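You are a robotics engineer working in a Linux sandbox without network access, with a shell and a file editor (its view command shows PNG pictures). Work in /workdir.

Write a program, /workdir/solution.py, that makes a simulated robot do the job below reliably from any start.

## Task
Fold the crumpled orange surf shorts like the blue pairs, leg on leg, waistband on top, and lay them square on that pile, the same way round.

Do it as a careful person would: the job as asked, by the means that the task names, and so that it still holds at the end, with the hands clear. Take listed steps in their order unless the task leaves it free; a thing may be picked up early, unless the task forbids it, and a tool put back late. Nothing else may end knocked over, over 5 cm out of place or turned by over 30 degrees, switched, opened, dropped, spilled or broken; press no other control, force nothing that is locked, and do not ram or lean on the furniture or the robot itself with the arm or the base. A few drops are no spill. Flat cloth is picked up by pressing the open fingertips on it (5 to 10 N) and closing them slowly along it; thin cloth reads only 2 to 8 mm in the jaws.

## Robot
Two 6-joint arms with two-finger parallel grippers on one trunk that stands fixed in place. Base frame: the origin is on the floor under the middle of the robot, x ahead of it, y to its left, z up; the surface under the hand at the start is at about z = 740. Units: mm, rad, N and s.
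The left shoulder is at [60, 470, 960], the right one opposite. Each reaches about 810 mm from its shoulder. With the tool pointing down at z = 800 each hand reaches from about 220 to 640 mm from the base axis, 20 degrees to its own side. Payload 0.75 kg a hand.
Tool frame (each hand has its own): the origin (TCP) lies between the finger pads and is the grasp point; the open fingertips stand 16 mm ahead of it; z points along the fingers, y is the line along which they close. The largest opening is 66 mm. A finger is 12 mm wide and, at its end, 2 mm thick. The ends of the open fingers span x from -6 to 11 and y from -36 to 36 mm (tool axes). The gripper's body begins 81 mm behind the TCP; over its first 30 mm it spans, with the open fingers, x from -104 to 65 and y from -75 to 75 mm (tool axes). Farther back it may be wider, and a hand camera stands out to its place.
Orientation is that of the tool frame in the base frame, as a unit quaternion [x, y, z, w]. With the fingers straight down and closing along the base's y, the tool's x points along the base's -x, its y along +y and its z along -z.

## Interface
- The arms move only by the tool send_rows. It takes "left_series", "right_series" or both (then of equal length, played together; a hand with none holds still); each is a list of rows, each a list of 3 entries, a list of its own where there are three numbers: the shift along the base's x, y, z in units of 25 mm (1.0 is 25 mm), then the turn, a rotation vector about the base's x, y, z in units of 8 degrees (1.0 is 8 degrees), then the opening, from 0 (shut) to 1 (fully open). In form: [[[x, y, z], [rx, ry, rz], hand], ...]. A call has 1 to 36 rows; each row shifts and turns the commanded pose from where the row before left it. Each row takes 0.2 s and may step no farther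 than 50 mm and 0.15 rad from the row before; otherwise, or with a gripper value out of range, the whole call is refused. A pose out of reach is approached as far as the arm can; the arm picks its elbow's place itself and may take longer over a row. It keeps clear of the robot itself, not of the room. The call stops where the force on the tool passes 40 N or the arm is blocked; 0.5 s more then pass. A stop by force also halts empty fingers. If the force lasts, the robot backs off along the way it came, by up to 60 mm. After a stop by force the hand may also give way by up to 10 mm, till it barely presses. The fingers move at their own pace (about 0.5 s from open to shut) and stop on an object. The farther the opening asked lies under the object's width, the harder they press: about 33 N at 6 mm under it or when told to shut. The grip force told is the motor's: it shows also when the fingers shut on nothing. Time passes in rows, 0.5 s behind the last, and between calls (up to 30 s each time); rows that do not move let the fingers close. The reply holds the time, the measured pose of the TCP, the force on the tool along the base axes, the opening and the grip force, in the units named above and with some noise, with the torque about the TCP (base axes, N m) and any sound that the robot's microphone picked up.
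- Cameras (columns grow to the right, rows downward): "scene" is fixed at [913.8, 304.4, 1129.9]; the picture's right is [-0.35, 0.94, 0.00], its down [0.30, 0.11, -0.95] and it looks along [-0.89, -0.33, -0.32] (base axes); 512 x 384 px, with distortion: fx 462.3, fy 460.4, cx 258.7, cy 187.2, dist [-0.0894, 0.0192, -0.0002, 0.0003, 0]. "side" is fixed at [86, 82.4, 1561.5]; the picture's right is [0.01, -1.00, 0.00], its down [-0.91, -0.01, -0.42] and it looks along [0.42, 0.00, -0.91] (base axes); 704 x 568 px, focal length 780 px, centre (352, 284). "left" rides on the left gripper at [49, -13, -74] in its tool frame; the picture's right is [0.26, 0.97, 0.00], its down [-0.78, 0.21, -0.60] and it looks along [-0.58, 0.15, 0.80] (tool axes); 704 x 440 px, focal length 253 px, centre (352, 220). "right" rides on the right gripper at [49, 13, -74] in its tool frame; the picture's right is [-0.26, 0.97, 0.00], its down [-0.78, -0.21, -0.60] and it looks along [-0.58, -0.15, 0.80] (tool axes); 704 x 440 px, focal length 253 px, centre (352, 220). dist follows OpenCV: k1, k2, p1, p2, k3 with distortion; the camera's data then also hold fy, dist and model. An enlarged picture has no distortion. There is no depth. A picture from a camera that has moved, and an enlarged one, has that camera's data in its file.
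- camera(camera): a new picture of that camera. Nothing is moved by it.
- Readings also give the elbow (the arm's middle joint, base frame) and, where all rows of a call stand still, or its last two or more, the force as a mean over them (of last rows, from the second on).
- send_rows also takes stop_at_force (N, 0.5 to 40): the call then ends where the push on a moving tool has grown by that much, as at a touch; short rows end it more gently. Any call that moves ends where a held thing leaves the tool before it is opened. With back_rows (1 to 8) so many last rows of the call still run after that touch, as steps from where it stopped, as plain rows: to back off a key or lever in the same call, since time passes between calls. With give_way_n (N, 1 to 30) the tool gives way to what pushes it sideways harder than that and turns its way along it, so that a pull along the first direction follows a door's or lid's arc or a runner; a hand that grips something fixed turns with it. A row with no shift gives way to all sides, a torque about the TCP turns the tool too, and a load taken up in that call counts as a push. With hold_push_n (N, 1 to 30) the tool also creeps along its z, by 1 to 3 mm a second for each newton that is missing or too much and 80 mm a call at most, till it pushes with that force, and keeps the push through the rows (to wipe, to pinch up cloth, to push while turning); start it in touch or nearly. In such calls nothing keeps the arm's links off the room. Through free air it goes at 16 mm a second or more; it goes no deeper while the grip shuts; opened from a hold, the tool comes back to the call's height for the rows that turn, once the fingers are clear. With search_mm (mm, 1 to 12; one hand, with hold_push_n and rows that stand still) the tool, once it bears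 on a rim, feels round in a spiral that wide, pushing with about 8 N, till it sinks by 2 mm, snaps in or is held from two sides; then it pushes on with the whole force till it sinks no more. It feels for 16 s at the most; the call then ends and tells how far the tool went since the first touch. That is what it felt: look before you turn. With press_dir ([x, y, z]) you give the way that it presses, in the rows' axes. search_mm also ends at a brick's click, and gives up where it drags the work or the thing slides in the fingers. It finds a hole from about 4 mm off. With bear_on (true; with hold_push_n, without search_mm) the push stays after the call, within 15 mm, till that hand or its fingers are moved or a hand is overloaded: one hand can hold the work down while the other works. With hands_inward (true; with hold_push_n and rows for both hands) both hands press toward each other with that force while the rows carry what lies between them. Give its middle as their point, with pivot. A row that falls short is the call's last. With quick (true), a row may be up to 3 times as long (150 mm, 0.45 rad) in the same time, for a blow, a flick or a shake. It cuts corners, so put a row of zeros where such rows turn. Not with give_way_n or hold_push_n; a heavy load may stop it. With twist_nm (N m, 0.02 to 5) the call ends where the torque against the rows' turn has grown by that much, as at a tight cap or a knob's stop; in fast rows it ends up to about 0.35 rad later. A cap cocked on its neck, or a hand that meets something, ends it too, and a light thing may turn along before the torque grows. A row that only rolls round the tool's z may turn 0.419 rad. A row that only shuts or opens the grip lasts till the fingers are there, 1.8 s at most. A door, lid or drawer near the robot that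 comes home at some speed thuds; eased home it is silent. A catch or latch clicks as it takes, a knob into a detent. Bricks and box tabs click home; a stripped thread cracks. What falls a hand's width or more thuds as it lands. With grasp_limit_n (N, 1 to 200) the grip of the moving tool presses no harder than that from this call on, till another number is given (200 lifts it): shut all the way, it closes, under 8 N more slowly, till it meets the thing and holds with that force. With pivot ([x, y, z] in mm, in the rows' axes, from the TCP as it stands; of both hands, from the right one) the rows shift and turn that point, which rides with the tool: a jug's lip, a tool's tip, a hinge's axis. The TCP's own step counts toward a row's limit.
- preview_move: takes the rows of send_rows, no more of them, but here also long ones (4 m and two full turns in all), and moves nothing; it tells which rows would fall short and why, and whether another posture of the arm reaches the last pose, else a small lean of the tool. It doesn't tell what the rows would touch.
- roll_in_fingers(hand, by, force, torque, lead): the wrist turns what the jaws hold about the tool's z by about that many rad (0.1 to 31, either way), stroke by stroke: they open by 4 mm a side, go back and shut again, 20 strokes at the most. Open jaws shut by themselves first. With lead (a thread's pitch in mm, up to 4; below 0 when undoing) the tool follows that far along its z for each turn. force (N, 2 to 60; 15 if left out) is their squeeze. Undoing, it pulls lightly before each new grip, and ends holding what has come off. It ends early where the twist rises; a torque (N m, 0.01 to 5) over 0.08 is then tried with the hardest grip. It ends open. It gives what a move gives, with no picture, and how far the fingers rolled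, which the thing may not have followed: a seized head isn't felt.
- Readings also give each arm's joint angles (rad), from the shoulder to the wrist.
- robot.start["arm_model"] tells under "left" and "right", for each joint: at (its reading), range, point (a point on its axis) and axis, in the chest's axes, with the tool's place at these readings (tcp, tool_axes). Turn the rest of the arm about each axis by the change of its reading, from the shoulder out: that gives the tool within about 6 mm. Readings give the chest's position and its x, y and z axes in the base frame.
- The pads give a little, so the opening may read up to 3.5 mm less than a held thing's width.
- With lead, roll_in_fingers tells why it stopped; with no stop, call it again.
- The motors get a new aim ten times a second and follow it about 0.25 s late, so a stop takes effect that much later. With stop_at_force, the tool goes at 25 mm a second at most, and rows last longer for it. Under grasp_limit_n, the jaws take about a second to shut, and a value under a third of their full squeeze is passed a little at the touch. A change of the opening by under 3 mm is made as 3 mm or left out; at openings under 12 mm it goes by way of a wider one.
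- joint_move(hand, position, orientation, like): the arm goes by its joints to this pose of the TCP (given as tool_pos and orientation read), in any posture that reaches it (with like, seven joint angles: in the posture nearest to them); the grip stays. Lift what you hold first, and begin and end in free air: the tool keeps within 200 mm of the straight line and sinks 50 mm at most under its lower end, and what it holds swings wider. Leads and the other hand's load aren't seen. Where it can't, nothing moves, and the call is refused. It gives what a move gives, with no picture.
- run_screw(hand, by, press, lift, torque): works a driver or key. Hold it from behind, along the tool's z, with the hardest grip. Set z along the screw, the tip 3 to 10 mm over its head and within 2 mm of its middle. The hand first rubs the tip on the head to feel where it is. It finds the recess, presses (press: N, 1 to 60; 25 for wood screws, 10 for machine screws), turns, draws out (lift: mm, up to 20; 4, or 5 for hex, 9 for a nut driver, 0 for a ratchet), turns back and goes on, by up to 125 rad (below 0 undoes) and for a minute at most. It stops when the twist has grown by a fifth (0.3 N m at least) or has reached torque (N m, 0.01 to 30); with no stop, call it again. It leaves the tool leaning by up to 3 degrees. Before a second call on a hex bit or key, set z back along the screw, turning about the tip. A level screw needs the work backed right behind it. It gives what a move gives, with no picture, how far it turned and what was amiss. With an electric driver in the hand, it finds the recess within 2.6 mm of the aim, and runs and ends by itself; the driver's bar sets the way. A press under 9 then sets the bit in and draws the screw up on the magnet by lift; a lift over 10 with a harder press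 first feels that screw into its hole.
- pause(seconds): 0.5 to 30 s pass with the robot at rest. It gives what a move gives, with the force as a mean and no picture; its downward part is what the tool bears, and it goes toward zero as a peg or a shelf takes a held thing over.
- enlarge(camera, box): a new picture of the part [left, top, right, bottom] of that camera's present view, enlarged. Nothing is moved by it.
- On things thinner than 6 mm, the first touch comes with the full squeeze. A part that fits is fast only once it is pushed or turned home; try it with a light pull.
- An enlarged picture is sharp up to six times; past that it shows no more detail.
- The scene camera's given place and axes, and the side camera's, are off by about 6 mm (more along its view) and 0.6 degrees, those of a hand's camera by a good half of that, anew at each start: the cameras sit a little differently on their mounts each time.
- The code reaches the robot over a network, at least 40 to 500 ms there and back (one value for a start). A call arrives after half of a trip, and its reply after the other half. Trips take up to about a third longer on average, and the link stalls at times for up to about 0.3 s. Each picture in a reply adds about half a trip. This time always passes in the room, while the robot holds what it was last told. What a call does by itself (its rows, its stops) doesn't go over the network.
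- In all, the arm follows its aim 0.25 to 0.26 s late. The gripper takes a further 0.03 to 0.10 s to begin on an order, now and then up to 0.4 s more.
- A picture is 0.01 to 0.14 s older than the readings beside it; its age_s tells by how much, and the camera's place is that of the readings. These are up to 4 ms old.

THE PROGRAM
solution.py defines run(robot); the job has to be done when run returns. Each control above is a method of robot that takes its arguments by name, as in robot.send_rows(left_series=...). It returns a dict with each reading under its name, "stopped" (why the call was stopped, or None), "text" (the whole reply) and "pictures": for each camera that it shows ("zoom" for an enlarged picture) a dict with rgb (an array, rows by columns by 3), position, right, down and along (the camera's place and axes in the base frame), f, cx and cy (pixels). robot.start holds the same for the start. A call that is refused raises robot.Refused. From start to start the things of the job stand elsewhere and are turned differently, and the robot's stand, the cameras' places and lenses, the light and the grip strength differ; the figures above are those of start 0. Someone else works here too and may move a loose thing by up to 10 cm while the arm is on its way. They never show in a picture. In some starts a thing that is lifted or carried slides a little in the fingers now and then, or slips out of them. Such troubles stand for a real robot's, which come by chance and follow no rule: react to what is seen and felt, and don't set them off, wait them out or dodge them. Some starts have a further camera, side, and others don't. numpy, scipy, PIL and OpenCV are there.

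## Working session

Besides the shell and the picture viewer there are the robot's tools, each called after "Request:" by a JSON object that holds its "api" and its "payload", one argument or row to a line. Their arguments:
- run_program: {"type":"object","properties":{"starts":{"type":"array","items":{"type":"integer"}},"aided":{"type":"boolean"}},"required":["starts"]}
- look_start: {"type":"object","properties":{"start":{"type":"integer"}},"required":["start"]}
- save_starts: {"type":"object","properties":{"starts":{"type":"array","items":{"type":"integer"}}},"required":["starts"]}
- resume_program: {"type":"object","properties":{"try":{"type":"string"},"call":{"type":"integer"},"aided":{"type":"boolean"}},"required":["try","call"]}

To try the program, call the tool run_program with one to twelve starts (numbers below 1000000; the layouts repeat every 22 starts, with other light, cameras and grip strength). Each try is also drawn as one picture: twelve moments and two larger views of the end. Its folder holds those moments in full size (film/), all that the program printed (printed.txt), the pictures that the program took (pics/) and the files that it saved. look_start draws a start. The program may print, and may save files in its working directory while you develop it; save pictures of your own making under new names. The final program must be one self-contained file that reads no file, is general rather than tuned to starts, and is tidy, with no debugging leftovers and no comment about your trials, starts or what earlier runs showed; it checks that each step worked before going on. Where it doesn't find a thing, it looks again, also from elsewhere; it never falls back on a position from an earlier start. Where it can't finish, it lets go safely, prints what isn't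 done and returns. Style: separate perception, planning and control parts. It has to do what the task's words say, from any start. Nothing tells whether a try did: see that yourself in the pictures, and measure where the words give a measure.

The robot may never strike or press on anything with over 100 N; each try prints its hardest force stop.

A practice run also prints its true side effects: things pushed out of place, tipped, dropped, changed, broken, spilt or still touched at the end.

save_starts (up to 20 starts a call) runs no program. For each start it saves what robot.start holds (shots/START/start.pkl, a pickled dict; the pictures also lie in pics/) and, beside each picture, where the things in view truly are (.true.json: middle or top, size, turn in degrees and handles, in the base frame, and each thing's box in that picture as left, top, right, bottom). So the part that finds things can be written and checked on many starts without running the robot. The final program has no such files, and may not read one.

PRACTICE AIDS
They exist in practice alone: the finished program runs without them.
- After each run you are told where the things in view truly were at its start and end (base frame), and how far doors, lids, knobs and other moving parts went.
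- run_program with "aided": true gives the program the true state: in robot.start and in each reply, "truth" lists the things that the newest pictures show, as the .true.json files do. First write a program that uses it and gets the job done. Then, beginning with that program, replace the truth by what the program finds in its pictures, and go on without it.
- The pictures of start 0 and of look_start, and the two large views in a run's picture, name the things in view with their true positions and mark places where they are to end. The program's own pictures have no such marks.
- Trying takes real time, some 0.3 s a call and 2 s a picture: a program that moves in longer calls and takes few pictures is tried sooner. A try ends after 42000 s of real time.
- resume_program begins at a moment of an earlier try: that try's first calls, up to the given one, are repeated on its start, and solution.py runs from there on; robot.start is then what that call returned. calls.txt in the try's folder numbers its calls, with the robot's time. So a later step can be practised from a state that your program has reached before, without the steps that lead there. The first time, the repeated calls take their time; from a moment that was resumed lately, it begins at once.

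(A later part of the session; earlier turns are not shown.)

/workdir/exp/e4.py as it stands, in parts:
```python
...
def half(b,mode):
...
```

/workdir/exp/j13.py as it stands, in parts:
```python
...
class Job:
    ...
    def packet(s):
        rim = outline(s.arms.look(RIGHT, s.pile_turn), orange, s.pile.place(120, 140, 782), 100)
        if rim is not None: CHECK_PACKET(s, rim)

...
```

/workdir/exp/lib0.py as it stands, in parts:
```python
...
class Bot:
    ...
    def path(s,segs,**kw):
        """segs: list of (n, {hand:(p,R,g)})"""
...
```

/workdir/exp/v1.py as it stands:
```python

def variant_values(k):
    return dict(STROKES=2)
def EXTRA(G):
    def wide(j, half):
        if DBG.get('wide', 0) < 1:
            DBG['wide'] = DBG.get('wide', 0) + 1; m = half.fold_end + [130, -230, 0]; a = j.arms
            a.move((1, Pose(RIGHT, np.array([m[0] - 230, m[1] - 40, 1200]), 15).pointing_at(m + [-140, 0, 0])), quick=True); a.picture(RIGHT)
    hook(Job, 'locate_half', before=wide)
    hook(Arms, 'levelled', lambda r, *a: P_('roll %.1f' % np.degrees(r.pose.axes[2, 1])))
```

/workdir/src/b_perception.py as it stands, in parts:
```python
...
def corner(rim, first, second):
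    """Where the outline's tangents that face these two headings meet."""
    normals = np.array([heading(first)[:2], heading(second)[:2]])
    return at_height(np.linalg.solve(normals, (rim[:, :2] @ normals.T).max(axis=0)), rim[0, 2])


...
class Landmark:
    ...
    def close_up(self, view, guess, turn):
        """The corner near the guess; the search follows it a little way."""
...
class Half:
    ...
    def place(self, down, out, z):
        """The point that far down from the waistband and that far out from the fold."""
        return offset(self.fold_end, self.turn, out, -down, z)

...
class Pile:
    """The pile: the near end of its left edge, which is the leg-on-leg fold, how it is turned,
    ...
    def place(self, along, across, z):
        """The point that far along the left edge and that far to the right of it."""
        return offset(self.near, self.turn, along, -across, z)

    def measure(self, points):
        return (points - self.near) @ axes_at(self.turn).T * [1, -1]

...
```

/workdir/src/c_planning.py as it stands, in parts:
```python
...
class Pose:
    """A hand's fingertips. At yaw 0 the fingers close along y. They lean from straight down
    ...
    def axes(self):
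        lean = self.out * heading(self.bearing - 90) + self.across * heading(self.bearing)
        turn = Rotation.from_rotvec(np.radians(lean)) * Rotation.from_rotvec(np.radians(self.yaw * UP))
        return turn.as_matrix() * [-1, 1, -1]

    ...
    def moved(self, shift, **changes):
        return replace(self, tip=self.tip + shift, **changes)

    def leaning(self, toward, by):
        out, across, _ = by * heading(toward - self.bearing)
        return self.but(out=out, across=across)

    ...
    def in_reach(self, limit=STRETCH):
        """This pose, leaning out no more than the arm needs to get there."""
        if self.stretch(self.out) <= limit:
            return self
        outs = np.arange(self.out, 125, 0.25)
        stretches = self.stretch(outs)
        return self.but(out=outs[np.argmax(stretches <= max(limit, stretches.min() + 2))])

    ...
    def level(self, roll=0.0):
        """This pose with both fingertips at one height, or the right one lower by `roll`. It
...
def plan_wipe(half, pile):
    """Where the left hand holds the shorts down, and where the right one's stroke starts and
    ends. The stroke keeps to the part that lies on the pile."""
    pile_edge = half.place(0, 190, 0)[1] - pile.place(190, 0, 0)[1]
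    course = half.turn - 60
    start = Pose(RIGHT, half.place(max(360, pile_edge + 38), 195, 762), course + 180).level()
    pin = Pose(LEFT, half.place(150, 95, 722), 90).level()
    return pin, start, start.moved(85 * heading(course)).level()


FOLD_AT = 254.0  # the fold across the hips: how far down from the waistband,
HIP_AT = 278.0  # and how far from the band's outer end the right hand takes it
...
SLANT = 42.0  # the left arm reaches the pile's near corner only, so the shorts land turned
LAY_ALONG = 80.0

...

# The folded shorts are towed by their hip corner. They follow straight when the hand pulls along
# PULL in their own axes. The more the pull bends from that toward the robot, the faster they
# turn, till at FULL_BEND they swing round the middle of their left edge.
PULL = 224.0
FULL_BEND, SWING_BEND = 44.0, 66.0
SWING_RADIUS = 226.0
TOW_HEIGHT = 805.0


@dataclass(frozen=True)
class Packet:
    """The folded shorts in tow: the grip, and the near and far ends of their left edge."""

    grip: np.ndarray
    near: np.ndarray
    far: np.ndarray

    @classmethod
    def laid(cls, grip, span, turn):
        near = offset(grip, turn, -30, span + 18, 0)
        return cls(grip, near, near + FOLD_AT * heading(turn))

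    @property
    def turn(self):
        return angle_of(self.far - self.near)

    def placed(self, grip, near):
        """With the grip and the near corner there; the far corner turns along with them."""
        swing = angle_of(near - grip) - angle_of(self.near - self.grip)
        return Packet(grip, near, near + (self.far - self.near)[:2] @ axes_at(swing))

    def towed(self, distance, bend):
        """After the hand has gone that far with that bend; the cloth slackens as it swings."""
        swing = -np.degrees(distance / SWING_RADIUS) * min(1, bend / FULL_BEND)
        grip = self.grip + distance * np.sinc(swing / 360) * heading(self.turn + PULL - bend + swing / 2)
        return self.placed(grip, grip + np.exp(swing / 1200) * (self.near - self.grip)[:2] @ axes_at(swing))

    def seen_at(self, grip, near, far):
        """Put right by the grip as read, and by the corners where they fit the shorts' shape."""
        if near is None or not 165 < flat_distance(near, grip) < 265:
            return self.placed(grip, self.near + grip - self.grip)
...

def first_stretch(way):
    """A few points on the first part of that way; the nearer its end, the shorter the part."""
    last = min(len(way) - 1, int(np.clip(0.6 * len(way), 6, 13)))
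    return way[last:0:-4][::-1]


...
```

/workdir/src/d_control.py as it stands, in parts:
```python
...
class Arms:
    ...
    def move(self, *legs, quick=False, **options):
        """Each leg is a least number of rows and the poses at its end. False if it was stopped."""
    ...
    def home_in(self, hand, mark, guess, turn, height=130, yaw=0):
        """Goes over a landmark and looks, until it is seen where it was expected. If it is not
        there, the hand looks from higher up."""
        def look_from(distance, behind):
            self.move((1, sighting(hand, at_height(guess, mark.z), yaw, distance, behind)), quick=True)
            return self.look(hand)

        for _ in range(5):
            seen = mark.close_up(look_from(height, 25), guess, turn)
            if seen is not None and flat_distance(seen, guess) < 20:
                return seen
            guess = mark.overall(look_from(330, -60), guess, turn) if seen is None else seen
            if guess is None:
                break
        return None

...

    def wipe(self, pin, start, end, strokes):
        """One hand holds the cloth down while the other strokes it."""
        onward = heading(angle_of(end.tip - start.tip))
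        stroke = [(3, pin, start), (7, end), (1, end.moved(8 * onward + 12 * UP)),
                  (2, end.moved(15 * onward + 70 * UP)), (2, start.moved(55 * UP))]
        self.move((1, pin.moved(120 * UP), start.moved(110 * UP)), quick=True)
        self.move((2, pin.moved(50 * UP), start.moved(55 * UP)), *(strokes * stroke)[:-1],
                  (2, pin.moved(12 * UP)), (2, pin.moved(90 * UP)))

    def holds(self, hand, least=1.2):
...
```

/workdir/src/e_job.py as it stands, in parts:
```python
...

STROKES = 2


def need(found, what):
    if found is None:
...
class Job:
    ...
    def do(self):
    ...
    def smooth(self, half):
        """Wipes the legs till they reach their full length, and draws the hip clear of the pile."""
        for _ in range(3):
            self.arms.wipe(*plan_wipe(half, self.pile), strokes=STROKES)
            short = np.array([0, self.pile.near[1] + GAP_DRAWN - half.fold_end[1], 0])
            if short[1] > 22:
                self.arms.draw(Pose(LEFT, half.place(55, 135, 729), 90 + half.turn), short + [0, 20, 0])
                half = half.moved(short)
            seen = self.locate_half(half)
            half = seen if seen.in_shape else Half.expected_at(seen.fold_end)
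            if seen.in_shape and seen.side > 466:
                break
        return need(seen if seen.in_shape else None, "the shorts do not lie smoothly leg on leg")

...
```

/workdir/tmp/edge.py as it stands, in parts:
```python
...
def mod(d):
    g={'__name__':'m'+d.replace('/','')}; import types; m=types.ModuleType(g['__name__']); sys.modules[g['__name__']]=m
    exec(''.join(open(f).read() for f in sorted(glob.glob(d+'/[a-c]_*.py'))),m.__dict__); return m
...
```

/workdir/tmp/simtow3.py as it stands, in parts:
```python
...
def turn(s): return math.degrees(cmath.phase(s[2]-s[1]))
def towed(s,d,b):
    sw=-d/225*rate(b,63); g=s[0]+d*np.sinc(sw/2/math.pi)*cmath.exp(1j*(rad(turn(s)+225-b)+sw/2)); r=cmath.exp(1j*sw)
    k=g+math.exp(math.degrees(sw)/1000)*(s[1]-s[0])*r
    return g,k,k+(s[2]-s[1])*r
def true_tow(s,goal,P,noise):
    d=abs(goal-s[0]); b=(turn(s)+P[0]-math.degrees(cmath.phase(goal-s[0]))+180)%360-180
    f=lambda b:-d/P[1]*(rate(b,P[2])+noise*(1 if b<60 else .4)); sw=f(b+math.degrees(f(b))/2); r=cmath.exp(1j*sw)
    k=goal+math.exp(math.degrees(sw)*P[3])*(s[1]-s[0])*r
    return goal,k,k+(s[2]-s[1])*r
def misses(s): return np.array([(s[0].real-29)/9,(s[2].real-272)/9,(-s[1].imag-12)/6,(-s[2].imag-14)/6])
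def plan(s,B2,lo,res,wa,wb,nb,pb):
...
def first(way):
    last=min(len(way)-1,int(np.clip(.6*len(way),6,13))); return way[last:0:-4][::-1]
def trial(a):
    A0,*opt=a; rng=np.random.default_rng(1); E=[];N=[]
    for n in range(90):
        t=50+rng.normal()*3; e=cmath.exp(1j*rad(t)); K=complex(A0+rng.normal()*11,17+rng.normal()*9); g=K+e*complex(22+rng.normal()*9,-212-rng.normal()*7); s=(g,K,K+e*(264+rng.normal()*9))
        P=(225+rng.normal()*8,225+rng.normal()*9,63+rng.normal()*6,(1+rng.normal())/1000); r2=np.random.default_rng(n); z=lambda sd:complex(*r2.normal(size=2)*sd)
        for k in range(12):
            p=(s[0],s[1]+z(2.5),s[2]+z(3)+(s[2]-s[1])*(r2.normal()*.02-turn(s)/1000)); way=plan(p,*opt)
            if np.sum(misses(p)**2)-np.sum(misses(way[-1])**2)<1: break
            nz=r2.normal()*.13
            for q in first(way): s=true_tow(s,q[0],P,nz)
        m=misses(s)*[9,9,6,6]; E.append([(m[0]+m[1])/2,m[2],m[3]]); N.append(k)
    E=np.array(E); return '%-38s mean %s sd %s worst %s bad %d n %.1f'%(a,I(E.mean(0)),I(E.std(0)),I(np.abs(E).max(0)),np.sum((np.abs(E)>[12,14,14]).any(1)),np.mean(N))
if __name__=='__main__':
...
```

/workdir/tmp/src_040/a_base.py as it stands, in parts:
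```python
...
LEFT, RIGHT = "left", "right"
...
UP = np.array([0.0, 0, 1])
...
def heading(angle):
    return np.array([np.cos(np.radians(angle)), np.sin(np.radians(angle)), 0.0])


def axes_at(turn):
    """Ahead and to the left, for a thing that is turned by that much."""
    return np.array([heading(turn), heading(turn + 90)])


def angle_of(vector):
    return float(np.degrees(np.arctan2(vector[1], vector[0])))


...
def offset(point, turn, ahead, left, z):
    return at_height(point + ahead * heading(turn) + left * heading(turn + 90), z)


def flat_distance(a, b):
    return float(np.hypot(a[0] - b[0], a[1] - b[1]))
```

```bash
cd /workdir && cat > tmp/simtr.py <<'E'
import sys; sys.path.insert(0,'tmp')
from simtow3 import *
rng=np.random.default_rng(1); opt=(70,60,.15,120,25,35,20); A0=52
for n in range(60):
    t=50+rng.normal()*3; e=cmath.exp(1j*rad(t)); K=complex(A0+rng.normal()*11,17+rng.normal()*9); g=K+e*complex(22+rng.normal()*9,-212-rng.normal()*7); s=(g,K,K+e*(264+rng.normal()*9))
    P=(225+rng.normal()*8,225+rng.normal()*9,63+rng.normal()*6,(1+rng.normal())/1000); r2=np.random.default_rng(n); z=lambda sd:complex(*r2.normal(size=2)*sd); L=[]
    for k in range(12):
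        p=(s[0],s[1]+z(2.5),s[2]+z(3)+(s[2]-s[1])*(r2.normal()*.02-turn(s)/1000)); way=plan(p,*opt)
        L.append('g %.0f %.0f K %.0f %.0f t%.0f N %.0f %.0f [%s]'%(s[0].real,-s[0].imag,s[1].real,-s[1].imag,turn(s),s[2].real,-s[2].imag,' '.join('%.0f'%x for x in misses(way[-1])*[9,9,6,6])))
        if np.sum(misses(p)**2)-np.sum(misses(way[-1])**2)<1: break
        nz=r2.normal()*.13
        for q in first(way): s=true_tow(s,q[0],P,nz)
    m=misses(s)*[9,9,6,6]
    if abs(m[3])>14 or abs(m[0]+m[1])>26: print(n,np.round(P[:3]),round(P[3]*1000,1),'; '.join(L),'\n')
E
python tmp/simtr.py | head -20
```

```text
3 [221. 210.  64.] 1.1 g 242 73 K 40 -14 t56 N 189 -238 [12 -8 -2 2]; g 254 124 K 48 43 t58 N 191 -186 [6 -5 -2 2]; g 245 167 K 45 75 t55 N 201 -145 [8 -10 -3 3]; g 255 219 K 53 133 t56 N 202 -92 [5 -7 -2 2]; g 211 239 K 35 113 t44 N 230 -74 [10 -9 -3 4]; g 160 244 K 24 80 t29 N 260 -51 [9 -1 -2 4]; g 109 235 K 20 44 t14 N 282 -22 [15 1 -3 8]; g 64 213 K 26 10 t0 N 296 9 [14 20 4 13]; g 47 212 K 22 8 t-4 N 291 25 [13 16 1 18]; g 42 220 K 15 15 t-3 N 284 29 [13 17 5 22] 

8 [220. 225.  66.] 1.5 g 234 122 K 54 -2 t52 N 219 -216 [4 -4 -2 1]; g 231 170 K 53 43 t52 N 221 -169 [-4 5 1 -1]; g 184 187 K 41 27 t39 N 251 -142 [-3 3 1 -1]; g 171 233 K 38 66 t36 N 257 -91 [-0 0 0 -0]; g 119 236 K 30 47 t22 N 280 -55 [-0 3 0 0]; g 67 226 K 29 25 t8 N 297 -11 [-1 18 4 2]; g 43 214 K 32 12 t0 N 302 11 [6 23 6 8]; g 35 218 K 25 16 t-0 N 295 16 [4 28 6 5] 

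9 [224. 225.  54.] 1.3 g 241 101 K 55 -16 t53 N 203 -210 [8 -8 -3 3]; g 237 150 K 55 28 t51 N 208 -162 [15 -16 -7 5]; g 247 201 K 66 77 t51 N 221 -111 [13 -12 -5 5]; g 215 229 K 63 75 t40 N 250 -80 [15 -11 -6 6]; g 164 236 K 58 52 t25 N 279 -51 [14 4 -4 8]; g 115 223 K 51 24 t13 N 288 -30 [15 -6 -5 6]; g 69 208 K 50 3 t0 N 294 3 [14 6 -0 11]; g 48 211 K 43 7 t-4 N 286 22 [16 5 -0 11] 

23 [214. 232.  59.] -0.1 g 226 119 K 56 -13 t51 N 224 -221 [-1 1 0 -0]; g 209 158 K 41 24 t50 N 210 -181 [-6 4 2 -2]; g 216 210 K 39 88 t54 N 194 -128 [-5 -7 1 -1]; g 225 262 K 41 151 t58 N 182 -75 [-15 -19 10 4]; g 175 273 K 19 124 t45 N 207 -65 [-12 -11 5 -0]; g 123 271 K 10 87 t30 N 240 -48 [-15 9 8 -2]; g 73 259 K 1 55 t18 N 253 -29 [-12 -3 3 -4]; g 37 241 K -1 28 t9 N 262 -14 [-19 -8 4 -8]; g 16 233 K -1 18 t4 N 264 1 [-21 -17 5 -7]; g 8 229 K -2 13 t2 N 265 6 [-21 -9 0 -11] 

31 [214. 225.  53.] 2.4 g 236 115 K 68 -11 t49 N 240 -210 [3 -2 -1 1]; g 197 139 K 56 -11 t39 N 260 -177 [-2 2 1 -1]; g 169 174 K 46 13 t33 N 265 -132 [1 -3 -1 0]; g 157 226 K 24 72 t37 N 234 -86 [-9 -14 2 -3]; g 131 256 K 4 98 t35 N 219 -53 [-20 -27 7 -6]; g 80 247 K -4 69 t21 N 241 -26 [-19 -19 8 -1]; g 37 228 K -7 42 t9 N 253 1 [-15 -25 12 7]; g 17 215 K -6 28 t3 N 256 13 [-17 -22 13 7]; g 12 211 K -6 25 t2 N 256 17 [-17 -22 11 3] 

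32 [218. 223.  60.] 1.9 g 218 113 K 45 -9 t50 N 209 -203 [7 -7 -3 1]; g 230 163 K 42 60 t56 N 183 -152 [4 -14 -2 3]; g 255 208 K 57 122 t62 N 178 -102 [2 -12 -1 2]; g 255 250 K 61 157 t59 N 191 -62 [6 -10 -2 3]; g 205 265 K 42 133 t46 N 218 -50 [2 -4 2 5]; g 153 266 K 27 105 t33 N 240 -35 [2 -8 6 10]; g 103 254 K 20 73 t20 N 260 -12 [-1 2 7 8]; g 55 232 K 15 42 t7 N 268 12 [3 5 8 12]; g 35 218 K 17 27 t0 N 272 25 [-2 1 10 12]; g 27 212 K 17 21 t-2 N 272 30 [-2 3 5 19] 

35 [232. 215.  66.] 0.5 g 217 96 K 33 -25 t50 N 201 -224 [4 -4 -1 1]; g 223 148 K 42 24 t49 N 214 -173 [7 -9 -3 3]; g 229 200 K 43 84 t51 N 207 -120 [7 -10 -3 3]; g 231 250 K 52 123 t48 N 228 -70 [9 -8 -3 4]; g 180 256 K 36 92 t35 N 251 -56 [10 -0 -2 5]; g 129 247 K 33 53 t20 N 279 -35 [9 5 -1 5]; g 80 229 K 38 19 t4 N 298 -2 [14 14 2 12]; g 54 217 K 42 4 t-4 N 303 20 [16 16 3 15]; g 45 231 K 32 18 t-3 N 292 33 [16 24 10 20] 

57 [211. 214.  62.] 1.3 g 257 87 K 73 -23 t51 N 227 -215 [12 -11 -4 4]; g 222 116 K 58 -19 t43 N 239 -185 [13 -14 -5 5]; g 223 167 K 46 48 t48 N 210 -135 [9 -13 -3 4]; g 230 220 K 43 115 t53 N 192 -81 [4 -35 -2 4]; g 222 264 K 33 161 t53 N 180 -37 [-6 -50 2 7]; g 171 272 K 15 130 t40 N 205 -28 [-8 -24 7 8]; g 120 267 K 4 95 t26 N 225 -13 [-2 -35 2 7]; g 72 250 K 2 58 t12 N 243 7 [-2 -29 6 14]; g 42 231 K 6 33 t2 N 252 23 [-1 -26 7 16]; g 28 219 K 9 20 t-3 N 255 31 [-1 -13 8 17] 

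58 [218. 200.  57.] 1.1 g 224 86 K 48 -26 t52 N 215 -240 [5 -5 -2 2]; g 233 137 K 51 35 t55 N 205 -188 [1 -3 -0 0]; g 245 189 K 57 96 t58 N 199 -135 [3 -6 -1 1]; g 247 234 K 62 138 t57 N 209 -90 [-2 1 1 -0]; g 197 247 K 42 112 t44 N 239 -75 [3 -2 -1 2]; g 145 248 K 32 80 t29 N 270 -50 [2 6 1 2]; g 96 235 K 27 47 t15 N 290 -21 [5 17 2 6]; g 55 212 K 33 17 t1 N 304 11 [13 23 5 12]; g 42 217 K 20 21 t1 N 292 17 [7 27 8 10]; g 36 213 K 22 17 t-1 N 293 23 [7 11 -1 7] 
```

```bash
cd /workdir && python - <<'E'
s=open('tmp/simtow3.py').read()
s=s.replace("    return g,k,k+(s[2]-s[1])*r\ndef true_tow","    return g,k,k+(s[2]-s[1])*r*math.exp(-math.degrees(sw)/1000)\ndef true_tow")
s=s.replace("def misses(s): return np.array([(s[0].real-29)/9,(s[2].real-272)/9,(-s[1].imag-12)/6,(-s[2].imag-14)/6])",
"W=[6,4.5,1.5]\ndef raw(s): return np.array([(s[0].real+s[2].real-301)/2,-(s[1].imag+s[2].imag)/2-13,turn(s)+.5])\ndef misses(s): return raw(s)/W")
s=s.replace("m=misses(s)*[9,9,6,6]; E.append([(m[0]+m[1])/2,m[2],m[3]])","E.append(raw(s))").replace("[12,14,14]","[12,10,4]")
s=s.replace("A0,*opt=a;","A0,w,*opt=a; W[:]=w;")
open('tmp/simtow4.py','w').write(s)
E
time python tmp/simtow4.py "[(A0,w,70,lo,res,120,wb,nb,pb) for A0 in (38,52) for w in ((6,4.5,1.5),) for lo,res,wb,nb,pb in ((60,.4,12,.1,.1),(60,.4,25,35,.1),(60,.4,25,35,20),(60,.8,25,35,20),(60,.15,25,35,20),(60,.15,12,35,20),(30,.4,25,35,20))]"
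```

```text
(38, (6, 4.5, 1.5), 70, 60, 0.4, 120, 12, 0.1, 0.1) mean   0.0   2.4  -0.2 sd   9.3   5.4   1.3 worst  35.8  21.2   3.4 bad 17 n 7.5
(38, (6, 4.5, 1.5), 70, 60, 0.4, 120, 25, 35, 0.1) mean   1.5   3.1  -0.3 sd   7.8   5.3   1.2 worst  19.0  24.3   2.8 bad 14 n 7.8
(38, (6, 4.5, 1.5), 70, 60, 0.4, 120, 25, 35, 20) mean   1.5   3.0  -0.3 sd   7.7   5.3   1.2 worst  19.0  24.3   2.8 bad 14 n 7.8
(38, (6, 4.5, 1.5), 70, 60, 0.8, 120, 25, 35, 20) mean   3.6   3.2  -0.5 sd   7.4   5.2   1.2 worst  24.0  23.1   3.4 bad 16 n 8.2
(38, (6, 4.5, 1.5), 70, 60, 0.15, 120, 25, 35, 20) mean  -1.3   2.5  -0.1 sd   8.6   5.5   1.2 worst  18.8  23.4   3.7 bad 19 n 7.6
(38, (6, 4.5, 1.5), 70, 60, 0.15, 120, 12, 35, 20) mean  -2.1   2.2  -0.1 sd   9.3   5.5   1.3 worst  34.0  21.9   3.8 bad 19 n 7.5
(38, (6, 4.5, 1.5), 70, 30, 0.4, 120, 25, 35, 20) mean   1.5   3.0  -0.3 sd   7.8   5.3   1.2 worst  19.0  24.3   2.8 bad 14 n 7.8
(52, (6, 4.5, 1.5), 70, 60, 0.4, 120, 12, 0.1, 0.1) mean   0.8   2.2  -0.4 sd   7.9   4.8   1.2 worst  21.3  16.6   3.6 bad 12 n 7.4
(52, (6, 4.5, 1.5), 70, 60, 0.4, 120, 25, 35, 0.1) mean   1.1   2.3  -0.3 sd   7.6   4.8   1.2 worst  21.4  20.1   4.6 bad 10 n 7.5
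(52, (6, 4.5, 1.5), 70, 60, 0.4, 120, 25, 35, 20) mean   1.0   2.3  -0.3 sd   7.4   4.7   1.2 worst  20.7  17.7   3.6 bad 10 n 7.5
(52, (6, 4.5, 1.5), 70, 60, 0.8, 120, 25, 35, 20) mean   3.7   2.9  -0.7 sd   7.1   4.9   1.2 worst  22.6  15.2   4.5 bad 13 n 7.8
(52, (6, 4.5, 1.5), 70, 60, 0.15, 120, 25, 35, 20) mean  -2.0   1.6  -0.0 sd   8.6   4.7   1.2 worst  24.9  20.5   3.4 bad 18 n 7.3
(52, (6, 4.5, 1.5), 70, 60, 0.15, 120, 12, 35, 20) mean  -2.2   1.5  -0.0 sd   8.7   4.8   1.3 worst  25.1  20.2   3.4 bad 18 n 7.3
(52, (6, 4.5, 1.5), 70, 30, 0.4, 120, 25, 35, 20) mean   1.0   2.3  -0.3 sd   7.4   4.7   1.2 worst  20.7  17.7   3.6 bad 10 n 7.5
real	1m34.232s
user	2m57.536s
sys	0m0.168s
```

```bash
cd /workdir && cat > tmp/simtow5.py <<'E'
import sys; sys.path.insert(0,'tmp')
import simtow4 as S
from simtow4 import *
def plan(s,pref,wts,hi):
    n=len(pref); pref=np.array(pref,float); wts=np.array(wts,float)
    def costs(v):
        e=s
        for b in v[1:]: e=towed(e,v[0]/n,b)
        return [*misses(e),*((v[1:]-pref)/wts)]
    best=least_squares(costs,[10+4*max(0,turn(s))]+[30]*n,x_scale=[6]+[4]*n,bounds=([0]+[-40]*n,[600]+[hi]*n)).x; way=[s]
    c=round(best[0]/4)
    for i in range(c): way.append(towed(way[-1],best[0]/c,best[1+i*n//c]))
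    return way
S.plan=plan
if __name__=='__main__':
    for r in Pool(2).imap(S.trial,eval(sys.argv[1])): print(r,flush=True)
E
time python tmp/simtow5.py "[(A0,(6,4.5,1.5),p,w,hi) for A0 in (52,) for p,w,hi in (((40,40,40,40),(40,40,40,40),80),((40,40,40,20),(80,40,30,20),80),((40,40,30,10),(100,50,25,15),80),((45,45,45),(100,30,15),80),((45,45,30),(100,30,15),80),((45,45,30),(100,30,15),70))]+[(A0,(6,4.5,1.5),(40,40,40,20),(80,40,30,20),80) for A0 in (38,66,80,95)]"
```

```text
(52, (6, 4.5, 1.5), (40, 40, 40, 40), (40, 40, 40, 40), 80) mean  -4.9   0.8   0.5 sd  11.8   4.2   1.7 worst  40.4  11.7   4.7 bad 31 n 6.2
(52, (6, 4.5, 1.5), (40, 40, 40, 20), (80, 40, 30, 20), 80) mean  -5.0  -2.0   0.0 sd  10.7   4.9   1.4 worst  40.7  16.1   3.7 bad 24 n 6.4
(52, (6, 4.5, 1.5), (40, 40, 30, 10), (100, 50, 25, 15), 80) mean  -7.1  -3.5   0.1 sd  11.1   5.6   1.4 worst  44.0  19.7   3.9 bad 26 n 6.5
(52, (6, 4.5, 1.5), (45, 45, 45), (100, 30, 15), 80) mean  -5.3  -0.9   0.3 sd  12.0   5.0   1.3 worst  43.5  16.6   4.1 bad 30 n 6.3
(52, (6, 4.5, 1.5), (45, 45, 30), (100, 30, 15), 80) mean  -6.3  -2.2   0.3 sd  11.9   5.3   1.4 worst  44.1  18.3   4.3 bad 27 n 6.3
(52, (6, 4.5, 1.5), (45, 45, 30), (100, 30, 15), 70) mean  -6.2  -2.0   0.3 sd  11.9   5.4   1.4 worst  43.8  17.6   4.5 bad 28 n 6.3
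(38, (6, 4.5, 1.5), (40, 40, 40, 20), (80, 40, 30, 20), 80) mean  -8.2  -2.2   0.5 sd  11.8   4.4   1.6 worst  48.3  16.2   4.8 bad 30 n 6.5
(66, (6, 4.5, 1.5), (40, 40, 40, 20), (80, 40, 30, 20), 80) mean  -2.7  -1.5  -0.2 sd  10.6   5.4   1.4 worst  37.3  15.8   3.3 bad 26 n 6.4
(80, (6, 4.5, 1.5), (40, 40, 40, 20), (80, 40, 30, 20), 80) mean  -1.4  -0.9  -0.4 sd  10.6   5.6   1.5 worst  33.6  14.7   3.6 bad 26 n 6.5
(95, (6, 4.5, 1.5), (40, 40, 40, 20), (80, 40, 30, 20), 80) mean  -0.7  -0.2  -0.5 sd  10.6   6.0   1.5 worst  31.3  14.7   4.1 bad 27 n 6.6
real	0m45.629s
user	1m27.185s
sys	0m0.135s
```

```bash
cd /workdir && cat > tmp/fit8.py <<'E'
import sys,re,glob,cmath,math
import numpy as np
from scipy.optimize import least_squares
I=lambda v:' '.join('%5.1f'%x for x in np.ravel(v)); rad=math.radians
R={}
for d in sorted(sum([glob.glob(g) for g in sys.argv[1:]],[])):
    st=[np.array(m,float) for m in re.findall(r'g (-?\d+) (-?\d+) K (-?\d+) (-?\d+) t(-?\d+) N (-?\d+) (-?\d+)',open(d+'/printed.txt').read())]
    if len(st)>4 and abs(st[-1][4])<8: R[d[5:]]=[(complex(r[0],-r[1]),complex(r[2],-r[3]),complex(r[5],-r[6])) for r in st]
def turn(s): return math.degrees(cmath.phase(s[2]-s[1]))
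def tow(s,goal,P):
    for i in range(4):
        g=s[0]+(goal-s[0])/(4-i); d=abs(g-s[0]); b=(turn(s)+P[0]-math.degrees(cmath.phase(g-s[0]))+180)%360-180
        f=lambda b:-d/P[1]*max(-1,min(1,math.sin(rad(min(b,90)))/math.sin(rad(P[2])))); sw=f(b+math.degrees(f(b))/2); r=cmath.exp(1j*sw); e=math.degrees(sw)/1000
        k=g+math.exp(e*P[3])*(s[1]-s[0])*cmath.exp(1j*sw*(1+P[5])); s=(g,k,k+(s[2]-s[1])*r*math.exp(-e*P[4]))
    return s
def raw(s): return np.array([(s[0].real+s[2].real)/2,-(s[1].imag+s[2].imag)/2,turn(s)])
def err(st,a,P):
    s=st[a]
    for r in st[a+1:]: s=tow(s,r[0],P)
    return raw(st[-1])-raw(s)
def starts(st,lo,hi): return [a for a in range(1,len(st)-1) if lo<=turn(st[a])<hi and (a==len(st)-2 or turn(st[a+1])<turn(st[a])-4 or hi<15)]
if __name__=='__main__':
  print(len(R)); P0=np.array([225,225,63,1,1,0.])
  r=least_squares(lambda P:np.concatenate([err(st,a,P)/[6,4.5,1.5] for st in R.values() for a in range(1,len(st)-1)]),P0,x_scale=[3,10,5,.3,.3,.02]); print(r.x.round(2))
  for P in (P0,r.x):
    for lo,hi in ((43,70),(30,43),(18,30),(7,18),(-9,7)):
      E=np.array([err(st,a,P) for st in R.values() for a in starts(st,lo,hi)]); print(lo,hi,len(E),'real-model',I(E.mean(0)),'sd',I(E.std(0)))
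    print()
E
python tmp/fit8.py 'runs/039_*' 'runs/04[01]_*'
```

```text
21
[ 2.3042e+02  2.2762e+02  9.0010e+01  1.5000e-01  4.8800e+00 -2.4000e-01]
43 70 27 real-model   3.6  -2.8   0.3 sd   8.6   7.9   3.7
30 43 25 real-model   1.6  -4.0   1.4 sd   8.8   7.0   4.0
18 30 20 real-model   0.7  -6.0   1.4 sd   8.4   5.8   2.7
7 18 20 real-model   0.1  -3.7   0.8 sd   6.8   3.0   1.5
-9 7 32 real-model   2.5  -1.5   0.2 sd   6.5   2.7   1.1

43 70 27 real-model   0.9   0.4  -1.0 sd   8.4   8.2   3.4
30 43 25 real-model   0.8  -0.6   0.2 sd   8.4   7.2   3.6
18 30 20 real-model  -0.1  -3.2   0.7 sd   7.9   5.9   2.3
7 18 20 real-model  -0.2  -2.0   0.4 sd   6.4   2.8   1.4
-9 7 32 real-model   1.8  -1.9   0.5 sd   6.2   2.9   1.2
```

```bash
cd /workdir && cat > tmp/simtow6.py <<'E'
import sys; sys.path.insert(0,'tmp')
import simtow4 as S
from simtow4 import *
def raw2(s): return np.array([.65*(s[0].real-31)+.35*(s[2].real-272),-(s[1].imag+s[2].imag)/2-13,turn(s)+.5])
def plan(s,B2,res,wr,wb,nb,vb):
    def st(aim,pull,swing,last,b,b2): return (aim,B2),(pull,b),(swing,b2),(last,b)
    def costs(v):
        e=s
        for q in st(*v): e=towed(e,*q)
        return [*misses(e),v[0]/120,(v[3]-res*max(0,turn(s)))/wr,v[4]/wb,(v[5]-B2)/vb]
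    best=least_squares(costs,[10,40,60,1,-.05,B2],x_scale=[4,4,4,4,2,2],bounds=([0,0,0,0,-nb,60],[200,300,350,100,.1,84])).x; way=[s]
    for d,b in st(*best):
        c=round(d/4)
        for _ in range(c): way.append(towed(way[-1],d/c,b))
    return way
S.plan=plan
if __name__=='__main__':
    for r in Pool(2).imap(S.trial,eval(sys.argv[1])): print(r,flush=True)
E
time python tmp/simtow6.py "[(A0,(6,4.5,1.5),*o) for A0 in (40,55) for o in ((70,.4,15,25,35,15),(70,.4,15,25,35,.1),(70,.4,15,25,.2,.1),(75,.4,15,25,35,.1),(65,.4,15,25,35,.1),(70,.4,8,25,35,.1))]"
```

```text
(40, (6, 4.5, 1.5), 70, 0.4, 15, 25, 35, 15) mean   1.5   2.9  -0.3 sd   7.8   5.3   1.2 worst  20.0  22.4   3.4 bad 18 n 7.7
(40, (6, 4.5, 1.5), 70, 0.4, 15, 25, 35, 0.1) mean  -0.8   2.5   0.1 sd   9.1   5.8   1.3 worst  30.4  19.7   3.4 bad 17 n 7.2
(40, (6, 4.5, 1.5), 70, 0.4, 15, 25, 0.2, 0.1) mean  -2.0   2.3   0.1 sd   9.6   5.9   1.5 worst  34.5  20.5   3.7 bad 21 n 7.1
(40, (6, 4.5, 1.5), 75, 0.4, 15, 25, 35, 0.1) mean   0.5   3.0  -0.1 sd   8.6   5.8   1.3 worst  20.0  23.0   2.9 bad 17 n 7.7
(40, (6, 4.5, 1.5), 65, 0.4, 15, 25, 35, 0.1) mean  -3.4   2.2   0.4 sd  11.0   6.0   1.6 worst  39.6  19.8   5.0 bad 27 n 6.9
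(40, (6, 4.5, 1.5), 70, 0.4, 8, 25, 35, 0.1) mean  -1.1   1.6  -0.0 sd   9.1   5.8   1.3 worst  28.1  19.5   2.9 bad 20 n 7.4
(55, (6, 4.5, 1.5), 70, 0.4, 15, 25, 35, 15) mean   0.8   1.9  -0.3 sd   7.5   4.6   1.2 worst  20.4  15.6   3.6 bad 11 n 7.4
(55, (6, 4.5, 1.5), 70, 0.4, 15, 25, 35, 0.1) mean  -0.0   2.1  -0.2 sd   8.0   4.9   1.2 worst  22.8  18.3   3.4 bad 15 n 7.3
(55, (6, 4.5, 1.5), 70, 0.4, 15, 25, 0.2, 0.1) mean  -0.2   2.0  -0.2 sd   8.1   5.0   1.3 worst  23.6  18.2   3.4 bad 16 n 7.2
(55, (6, 4.5, 1.5), 75, 0.4, 15, 25, 35, 0.1) mean   0.9   2.4  -0.2 sd   7.9   5.0   1.2 worst  18.7  20.6   3.6 bad 18 n 7.6
(55, (6, 4.5, 1.5), 65, 0.4, 15, 25, 35, 0.1) mean  -1.9   1.5   0.1 sd   9.5   5.0   1.4 worst  32.5  12.7   5.0 bad 22 n 7.0
(55, (6, 4.5, 1.5), 70, 0.4, 8, 25, 35, 0.1) mean  -0.5   1.3  -0.1 sd   8.2   4.9   1.2 worst  24.2  14.1   3.3 bad 14 n 7.3
real	1m6.292s
user	2m5.885s
sys	0m0.106s
```

```bash
cd /workdir && cp -r src tmp/src_041 && python - <<'E'
import re
def sub(f,a,b):
    s=open(f).read(); assert s.count(a)==1,(f,a,s.count(a)); open(f,'w').write(s.replace(a,b))
P='src/c_planning.py'; s=open(P).read()
a=s.index('# The folded shorts are towed by'); b=s.index('def first_stretch')
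s=s[:a]+'''# The folded shorts are towed by their hip corner. They follow straight when the hand pulls along
# PULL in their own axes. The more the pull bends from that toward the robot, the faster they
# turn, till at FULL_BEND they swing round the middle of their left edge.
PULL = 225.0
FULL_BEND, SWING_BEND = 63.0, 70.0
SWING_RADIUS = 225.0
TOW_HEIGHT = 805.0


@dataclass(frozen=True)
class Packet:
    """The folded shorts in tow: the grip, and the near and far ends of their left edge."""

    grip: np.ndarray
    near: np.ndarray
    far: np.ndarray

    @classmethod
    def laid(cls, grip, span, turn):
        near = offset(grip, turn, -30, span + 18, 0)
        return cls(grip, near, near + FOLD_AT * heading(turn))

    @property
    def turn(self):
        return angle_of(self.far - self.near)

    def placed(self, grip, near, growth=1.0):
        """With the grip and the near corner there; the far corner turns along with them."""
        swing = angle_of(near - grip) - angle_of(self.near - self.grip)
        return Packet(grip, near, near + growth * (self.far - self.near)[:2] @ axes_at(swing))

    def towed(self, distance, bend):
        """After the hand has gone that far with that bend. As the cloth swings, it slackens
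        across and is drawn out along."""
        share = min(1, np.sin(np.radians(bend)) / np.sin(np.radians(FULL_BEND)))
        swing = -np.degrees(share * distance / SWING_RADIUS)
        course = self.turn + PULL - bend + swing / 2
        grip = self.grip + distance * np.sinc(swing / 360) * heading(course)
        slack = np.exp(swing / 1000)
        near = grip + slack * (self.near - self.grip)[:2] @ axes_at(swing)
        return self.placed(grip, near, 1 / slack)

    def seen_at(self, grip, near, far):
        """Put right by the grip as read, and by the corners where they fit the shorts' shape."""
        if near is None or not 165 < flat_distance(near, grip) < 265:
            return self.placed(grip, self.near + grip - self.grip)
        if far is None or not 205 < flat_distance(near, far) < 320:
            return self.placed(grip, near)
        return Packet(grip, near, far)

    def misses(self, pile):
        """How far it is off along the pile, across it and in its turn, in units of what will do."""
        near, far, grip = pile.measure(np.array([self.near, self.far, self.grip]))
        along = 0.65 * (grip[0] - 31) + 0.35 * (far[0] - 274)
        across = (near[1] + far[1]) / 2 - 13
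        return np.array([along / 6, across / 4.5, (self.turn - pile.turn) / 1.5])

    def hand(self, pile, lead):
        lean = np.clip((pile.measure(self.grip)[0] - 60) / 6, 0, 30)
        pose = Pose(RIGHT, self.grip + lead, self.turn - 90, opening=0)
        return pose.leaning(self.turn, lean).in_reach()


def plan_tow(packet, pile):
    """The packet at every few millimetres of the hand's way. A swing aims the shorts, a pull
    brings them onto the pile and a second swing squares them. Cloth cannot be pushed, so a last
    short pull is kept in reserve."""
    reserve = 0.4 * max(0, packet.turn - pile.turn)

    def stretches(aim, pull, swing, last, pull_bend, swing_bend):
        return (aim, SWING_BEND), (pull, pull_bend), (swing, swing_bend), (last, pull_bend)

    def costs(values):
        end = packet
        for stretch in stretches(*values):
            end = end.towed(*stretch)
        aim, _, _, last, pull_bend, swing_bend = values
        return [*end.misses(pile), aim / 120, (last - reserve) / 15,
                pull_bend / 25, (swing_bend - SWING_BEND) / 15]

    best = least_squares(costs, [10, 40, 60, 1, -1, SWING_BEND], x_scale=[4, 4, 4, 4, 2, 2],
                         bounds=([0, 0, 0, 0, -35, 60], [200, 300, 350, 100, 0, 84])).x
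    way = [packet]
    for distance, bend in stretches(*best):
        count = round(distance / 4)
        for _ in range(count):
            way.append(way[-1].towed(distance / count, bend))
    return way


'''+s[b:]
open(P,'w').write(s)
sub(P,'LAY_ALONG = 80.0','LAY_ALONG = 92.0')
sub(P,'FOLD_AT = 254.0','FOLD_AT = 253.0')
sub(P,'''    """Where the left hand holds the shorts down, and where the right one's stroke starts and
    ends. The stroke keeps to the part that lies on the pile."""''','''    """Where the left hand holds the shorts down, and where the right one's strokes start and
    end: one aslant and one down the leg. They keep to the part that lies on the pile."""''')
sub(P,'''    course = half.turn - 60
    start = Pose(RIGHT, half.place(max(360, pile_edge + 38), 195, 762), course + 180).level()
''','''    start = Pose(RIGHT, half.place(max(360, pile_edge + 38), 195, 762), half.turn + 120).level()
''')
sub(P,'return pin, start, start.moved(85 * heading(course)).level()','return pin, start, [start.moved(85 * heading(half.turn - course)).level() for course in (60, 90)]')
D='src/d_control.py'
sub(D,'''    def wipe(self, pin, start, end, strokes):
        """One hand holds the cloth down while the other strokes it."""
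        onward = heading(angle_of(end.tip - start.tip))
        stroke = [(3, pin, start), (7, end), (1, end.moved(8 * onward + 12 * UP)),
                  (2, end.moved(15 * onward + 70 * UP)), (2, start.moved(55 * UP))]
        self.move((1, pin.moved(120 * UP), start.moved(110 * UP)), quick=True)
        self.move((2, pin.moved(50 * UP), start.moved(55 * UP)), *(strokes * stroke)[:-1],
                  (2, pin.moved(12 * UP)), (2, pin.moved(90 * UP)))
''','''    def wipe(self, pin, start, ends):
        """One hand holds the cloth down while the other strokes it, once to each end."""
        legs = [(2, pin.moved(50 * UP), start.moved(55 * UP))]
        for end in ends:
            onward = heading(angle_of(end.tip - start.tip))
            legs += [(3, pin, start), (7, end), (1, end.moved(8 * onward + 12 * UP)),
                     (2, end.moved(15 * onward + 70 * UP)), (2, start.moved(55 * UP))]
        self.move((1, pin.moved(120 * UP), start.moved(110 * UP)), quick=True)
        self.move(*legs[:-1], (2, pin.moved(12 * UP)), (2, pin.moved(90 * UP)))
''')
sub(D,'''        for _ in range(5):
            seen = mark.close_up(look_from(height, 25), guess, turn)
            if seen is not None and flat_distance(seen, guess) < 20:''','''        for tolerance in (20, 20, 30, 40, 50):
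            seen = mark.close_up(look_from(height, 25), guess, turn)
            if seen is not None and flat_distance(seen, guess) < tolerance:''')
J='src/e_job.py'
sub(J,'STROKES = 2\n\n\n','\n')
sub(J,', strokes=STROKES','')
sub(J,'seen.side > 466','seen.side > 450')
sub('exp/v1.py','dict(STROKES=2)','{}')
E
head -12 src/e_job.py; python mk3.py exp/v1.py 0 && python dry5.py 22 13 2>&1 | tail -20 | cut -c1-700; cat > tmp/plantest.py <<'E'
import sys,time; sys.path.insert(0,'.'); sys.path.insert(0,'tmp')
from edge import mod
import numpy as np
M=mod('src'); pile=M.Pile(np.array([297.,-254,764]),0.,np.zeros(3)); I=lambda v:' '.join('%.0f'%x for x in np.ravel(v))
for g,K,N in (((229,97),(53,-18),(209,-214)),((208,95),(24,-20),(188,-213)),((240,106),(72,-17),(243,-188)),((78,194),(64,-6),(294,-9)),((56,192),(62,-9),(299,9))):
    p=M.Packet(*[pile.place(*q,805) for q in (g,K,N)]); t=time.time(); w=M.plan_tow(p,pile); print('%.2fs'%(time.time()-t),len(w),' | '.join('%s t%.0f'%(I(pile.measure(q.grip)),q.turn) for q in w[::10]+w[-1:]),w[-1].misses(pile).round(1))
E
python tmp/plantest.py
```

```text
# ------------------------------------------------------------------------------- the job


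def need(found, what):
    if found is None:
        raise Failed(what)
    return found


class Job:

== start 22
variant 0; pile 294 -254 err 3 6, 3 -2, -4 12; waist True 5.6/0; pinch lean 10 5.6/0 5.6/0; wipe z 762; draw 0 59; 
 half t85 turn -1 x 289 gap 409 W 1 186 O 456 290 side 466 | err N -22 66 W 475 156 O 167 -286 , 167 -286 dW 0 top 825; roll 0.0; pinch lean 0 5.6/0 5.6/0; span 187 5.6/0 5.6/0; laid 5.6/0; 
g 234 115 K 64 -3 t47 N 236 -188 L292; g 206 148 K 52 11 t40 N 248 -153 L240; g 193 193 K 44 51 t38 N 246 -106 L188; g 158 218 K 33 58 t30 N 256 -70 L136; g 110 219 K 22 38 t18 N 270 -41 L88; g 63 211 K 14 18 t6 N 276 -8 L40; g 41 202 K 13 7 t-0 N 278 8 L12; g 34 209 K 6 13 t-0 N 272 14 L4; 
 over 18 -29 19 -18 hems 191 true 12 -12 22 -20 off | O 183 297, O 183 297, W 263 168, W 263 168, N 266 -17 top 825 t 134.10000000000002; draw -3 -26; 
 over 18 -29 19 -18 hems 191 true 12 -12 22 -20 off | O 183 297, O 183 297, W 263 168, W 263 168, N 266 -17 top 825 t 141.70000000000002; LET GO; Not done: the shorts lie folded on the pile, but differ from it: near edge by 18 mm, far edge by -29 mm, left edge by 19 mm
cpu 10.5

== start 13
variant 0; pile 344 -204 err 4 6, 4 -3, -4 10; draw -11 -142; waist True 5.6/0; pinch lean 0 5.6/0 5.6/0; wipe z 762; draw 0 61; 
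 half t98 turn -1 x 337 gap 409 W 2 187 O 455 290 side 465 | err N -26 66 W 523 205 O 216 -333 , 216 -333 dW 0 top 825; roll 0.0; pinch lean 24 5.6/0 5.6/0; span 187 5.6/0 5.6/0; laid 5.6/0; 
g 235 119 K 65 1 t47 N 237 -184 L292; g 204 148 K 52 10 t39 N 250 -151 L236; g 189 194 K 44 50 t37 N 248 -104 L184; g 154 218 K 31 56 t29 N 257 -68 L132; g 106 218 K 21 36 t17 N 271 -38 L84; g 62 211 K 14 19 t6 N 276 -8 L36; g 40 205 K 10 10 t0 N 276 9 L8; g 36 209 K 7 14 t0 N 272 13 L4; 
 over 17 -30 19 -19 hems 189 true 12 -12 22 -20 off | O 183 297, O 183 297, W 263 168, W 263 168, N 266 -17 top 825 t 146.5; draw -3 -27; 
 over 17 -30 19 -19 hems 189 true 12 -12 22 -20 off | O 183 297, O 183 297, W 263 168, W 263 168, N 266 -17 top 825 t 154.10000000000002; LET GO; Not done: the shorts lie folded on the pile, but differ from it: near edge by 17 mm, far edge by -30 mm, left edge by 19 mm
cpu 11.9
0.05s 82 229 97 t51 | 234 136 t51 | 238 175 t52 | 222 203 t46 | 184 214 t36 | 145 218 t26 | 105 216 t16 | 67 206 t6 | 33 209 t0 | 30 212 t0 [-0.  0.  0.]
0.06s 98 208 95 t50 | 221 133 t52 | 236 171 t55 | 253 208 t58 | 244 234 t54 | 205 244 t44 | 166 247 t34 | 127 243 t24 | 88 232 t13 | 53 215 t3 | 32 218 t0 [-0.2  0.   0.1]
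0.04s 75 240 106 t45 | 204 120 t36 | 197 159 t36 | 191 198 t36 | 164 217 t29 | 124 217 t19 | 85 209 t9 | 49 199 t-0 | 38 210 t-0 [ 0.  0. -0.]
0.04s 13 78 194 t1 | 49 208 t-2 | 45 215 t-1 [ 1.1  0.9 -0.8]
0.04s 8 56 192 t-4 | 43 217 t-1 [ 1.4  1.3 -1. ]
```

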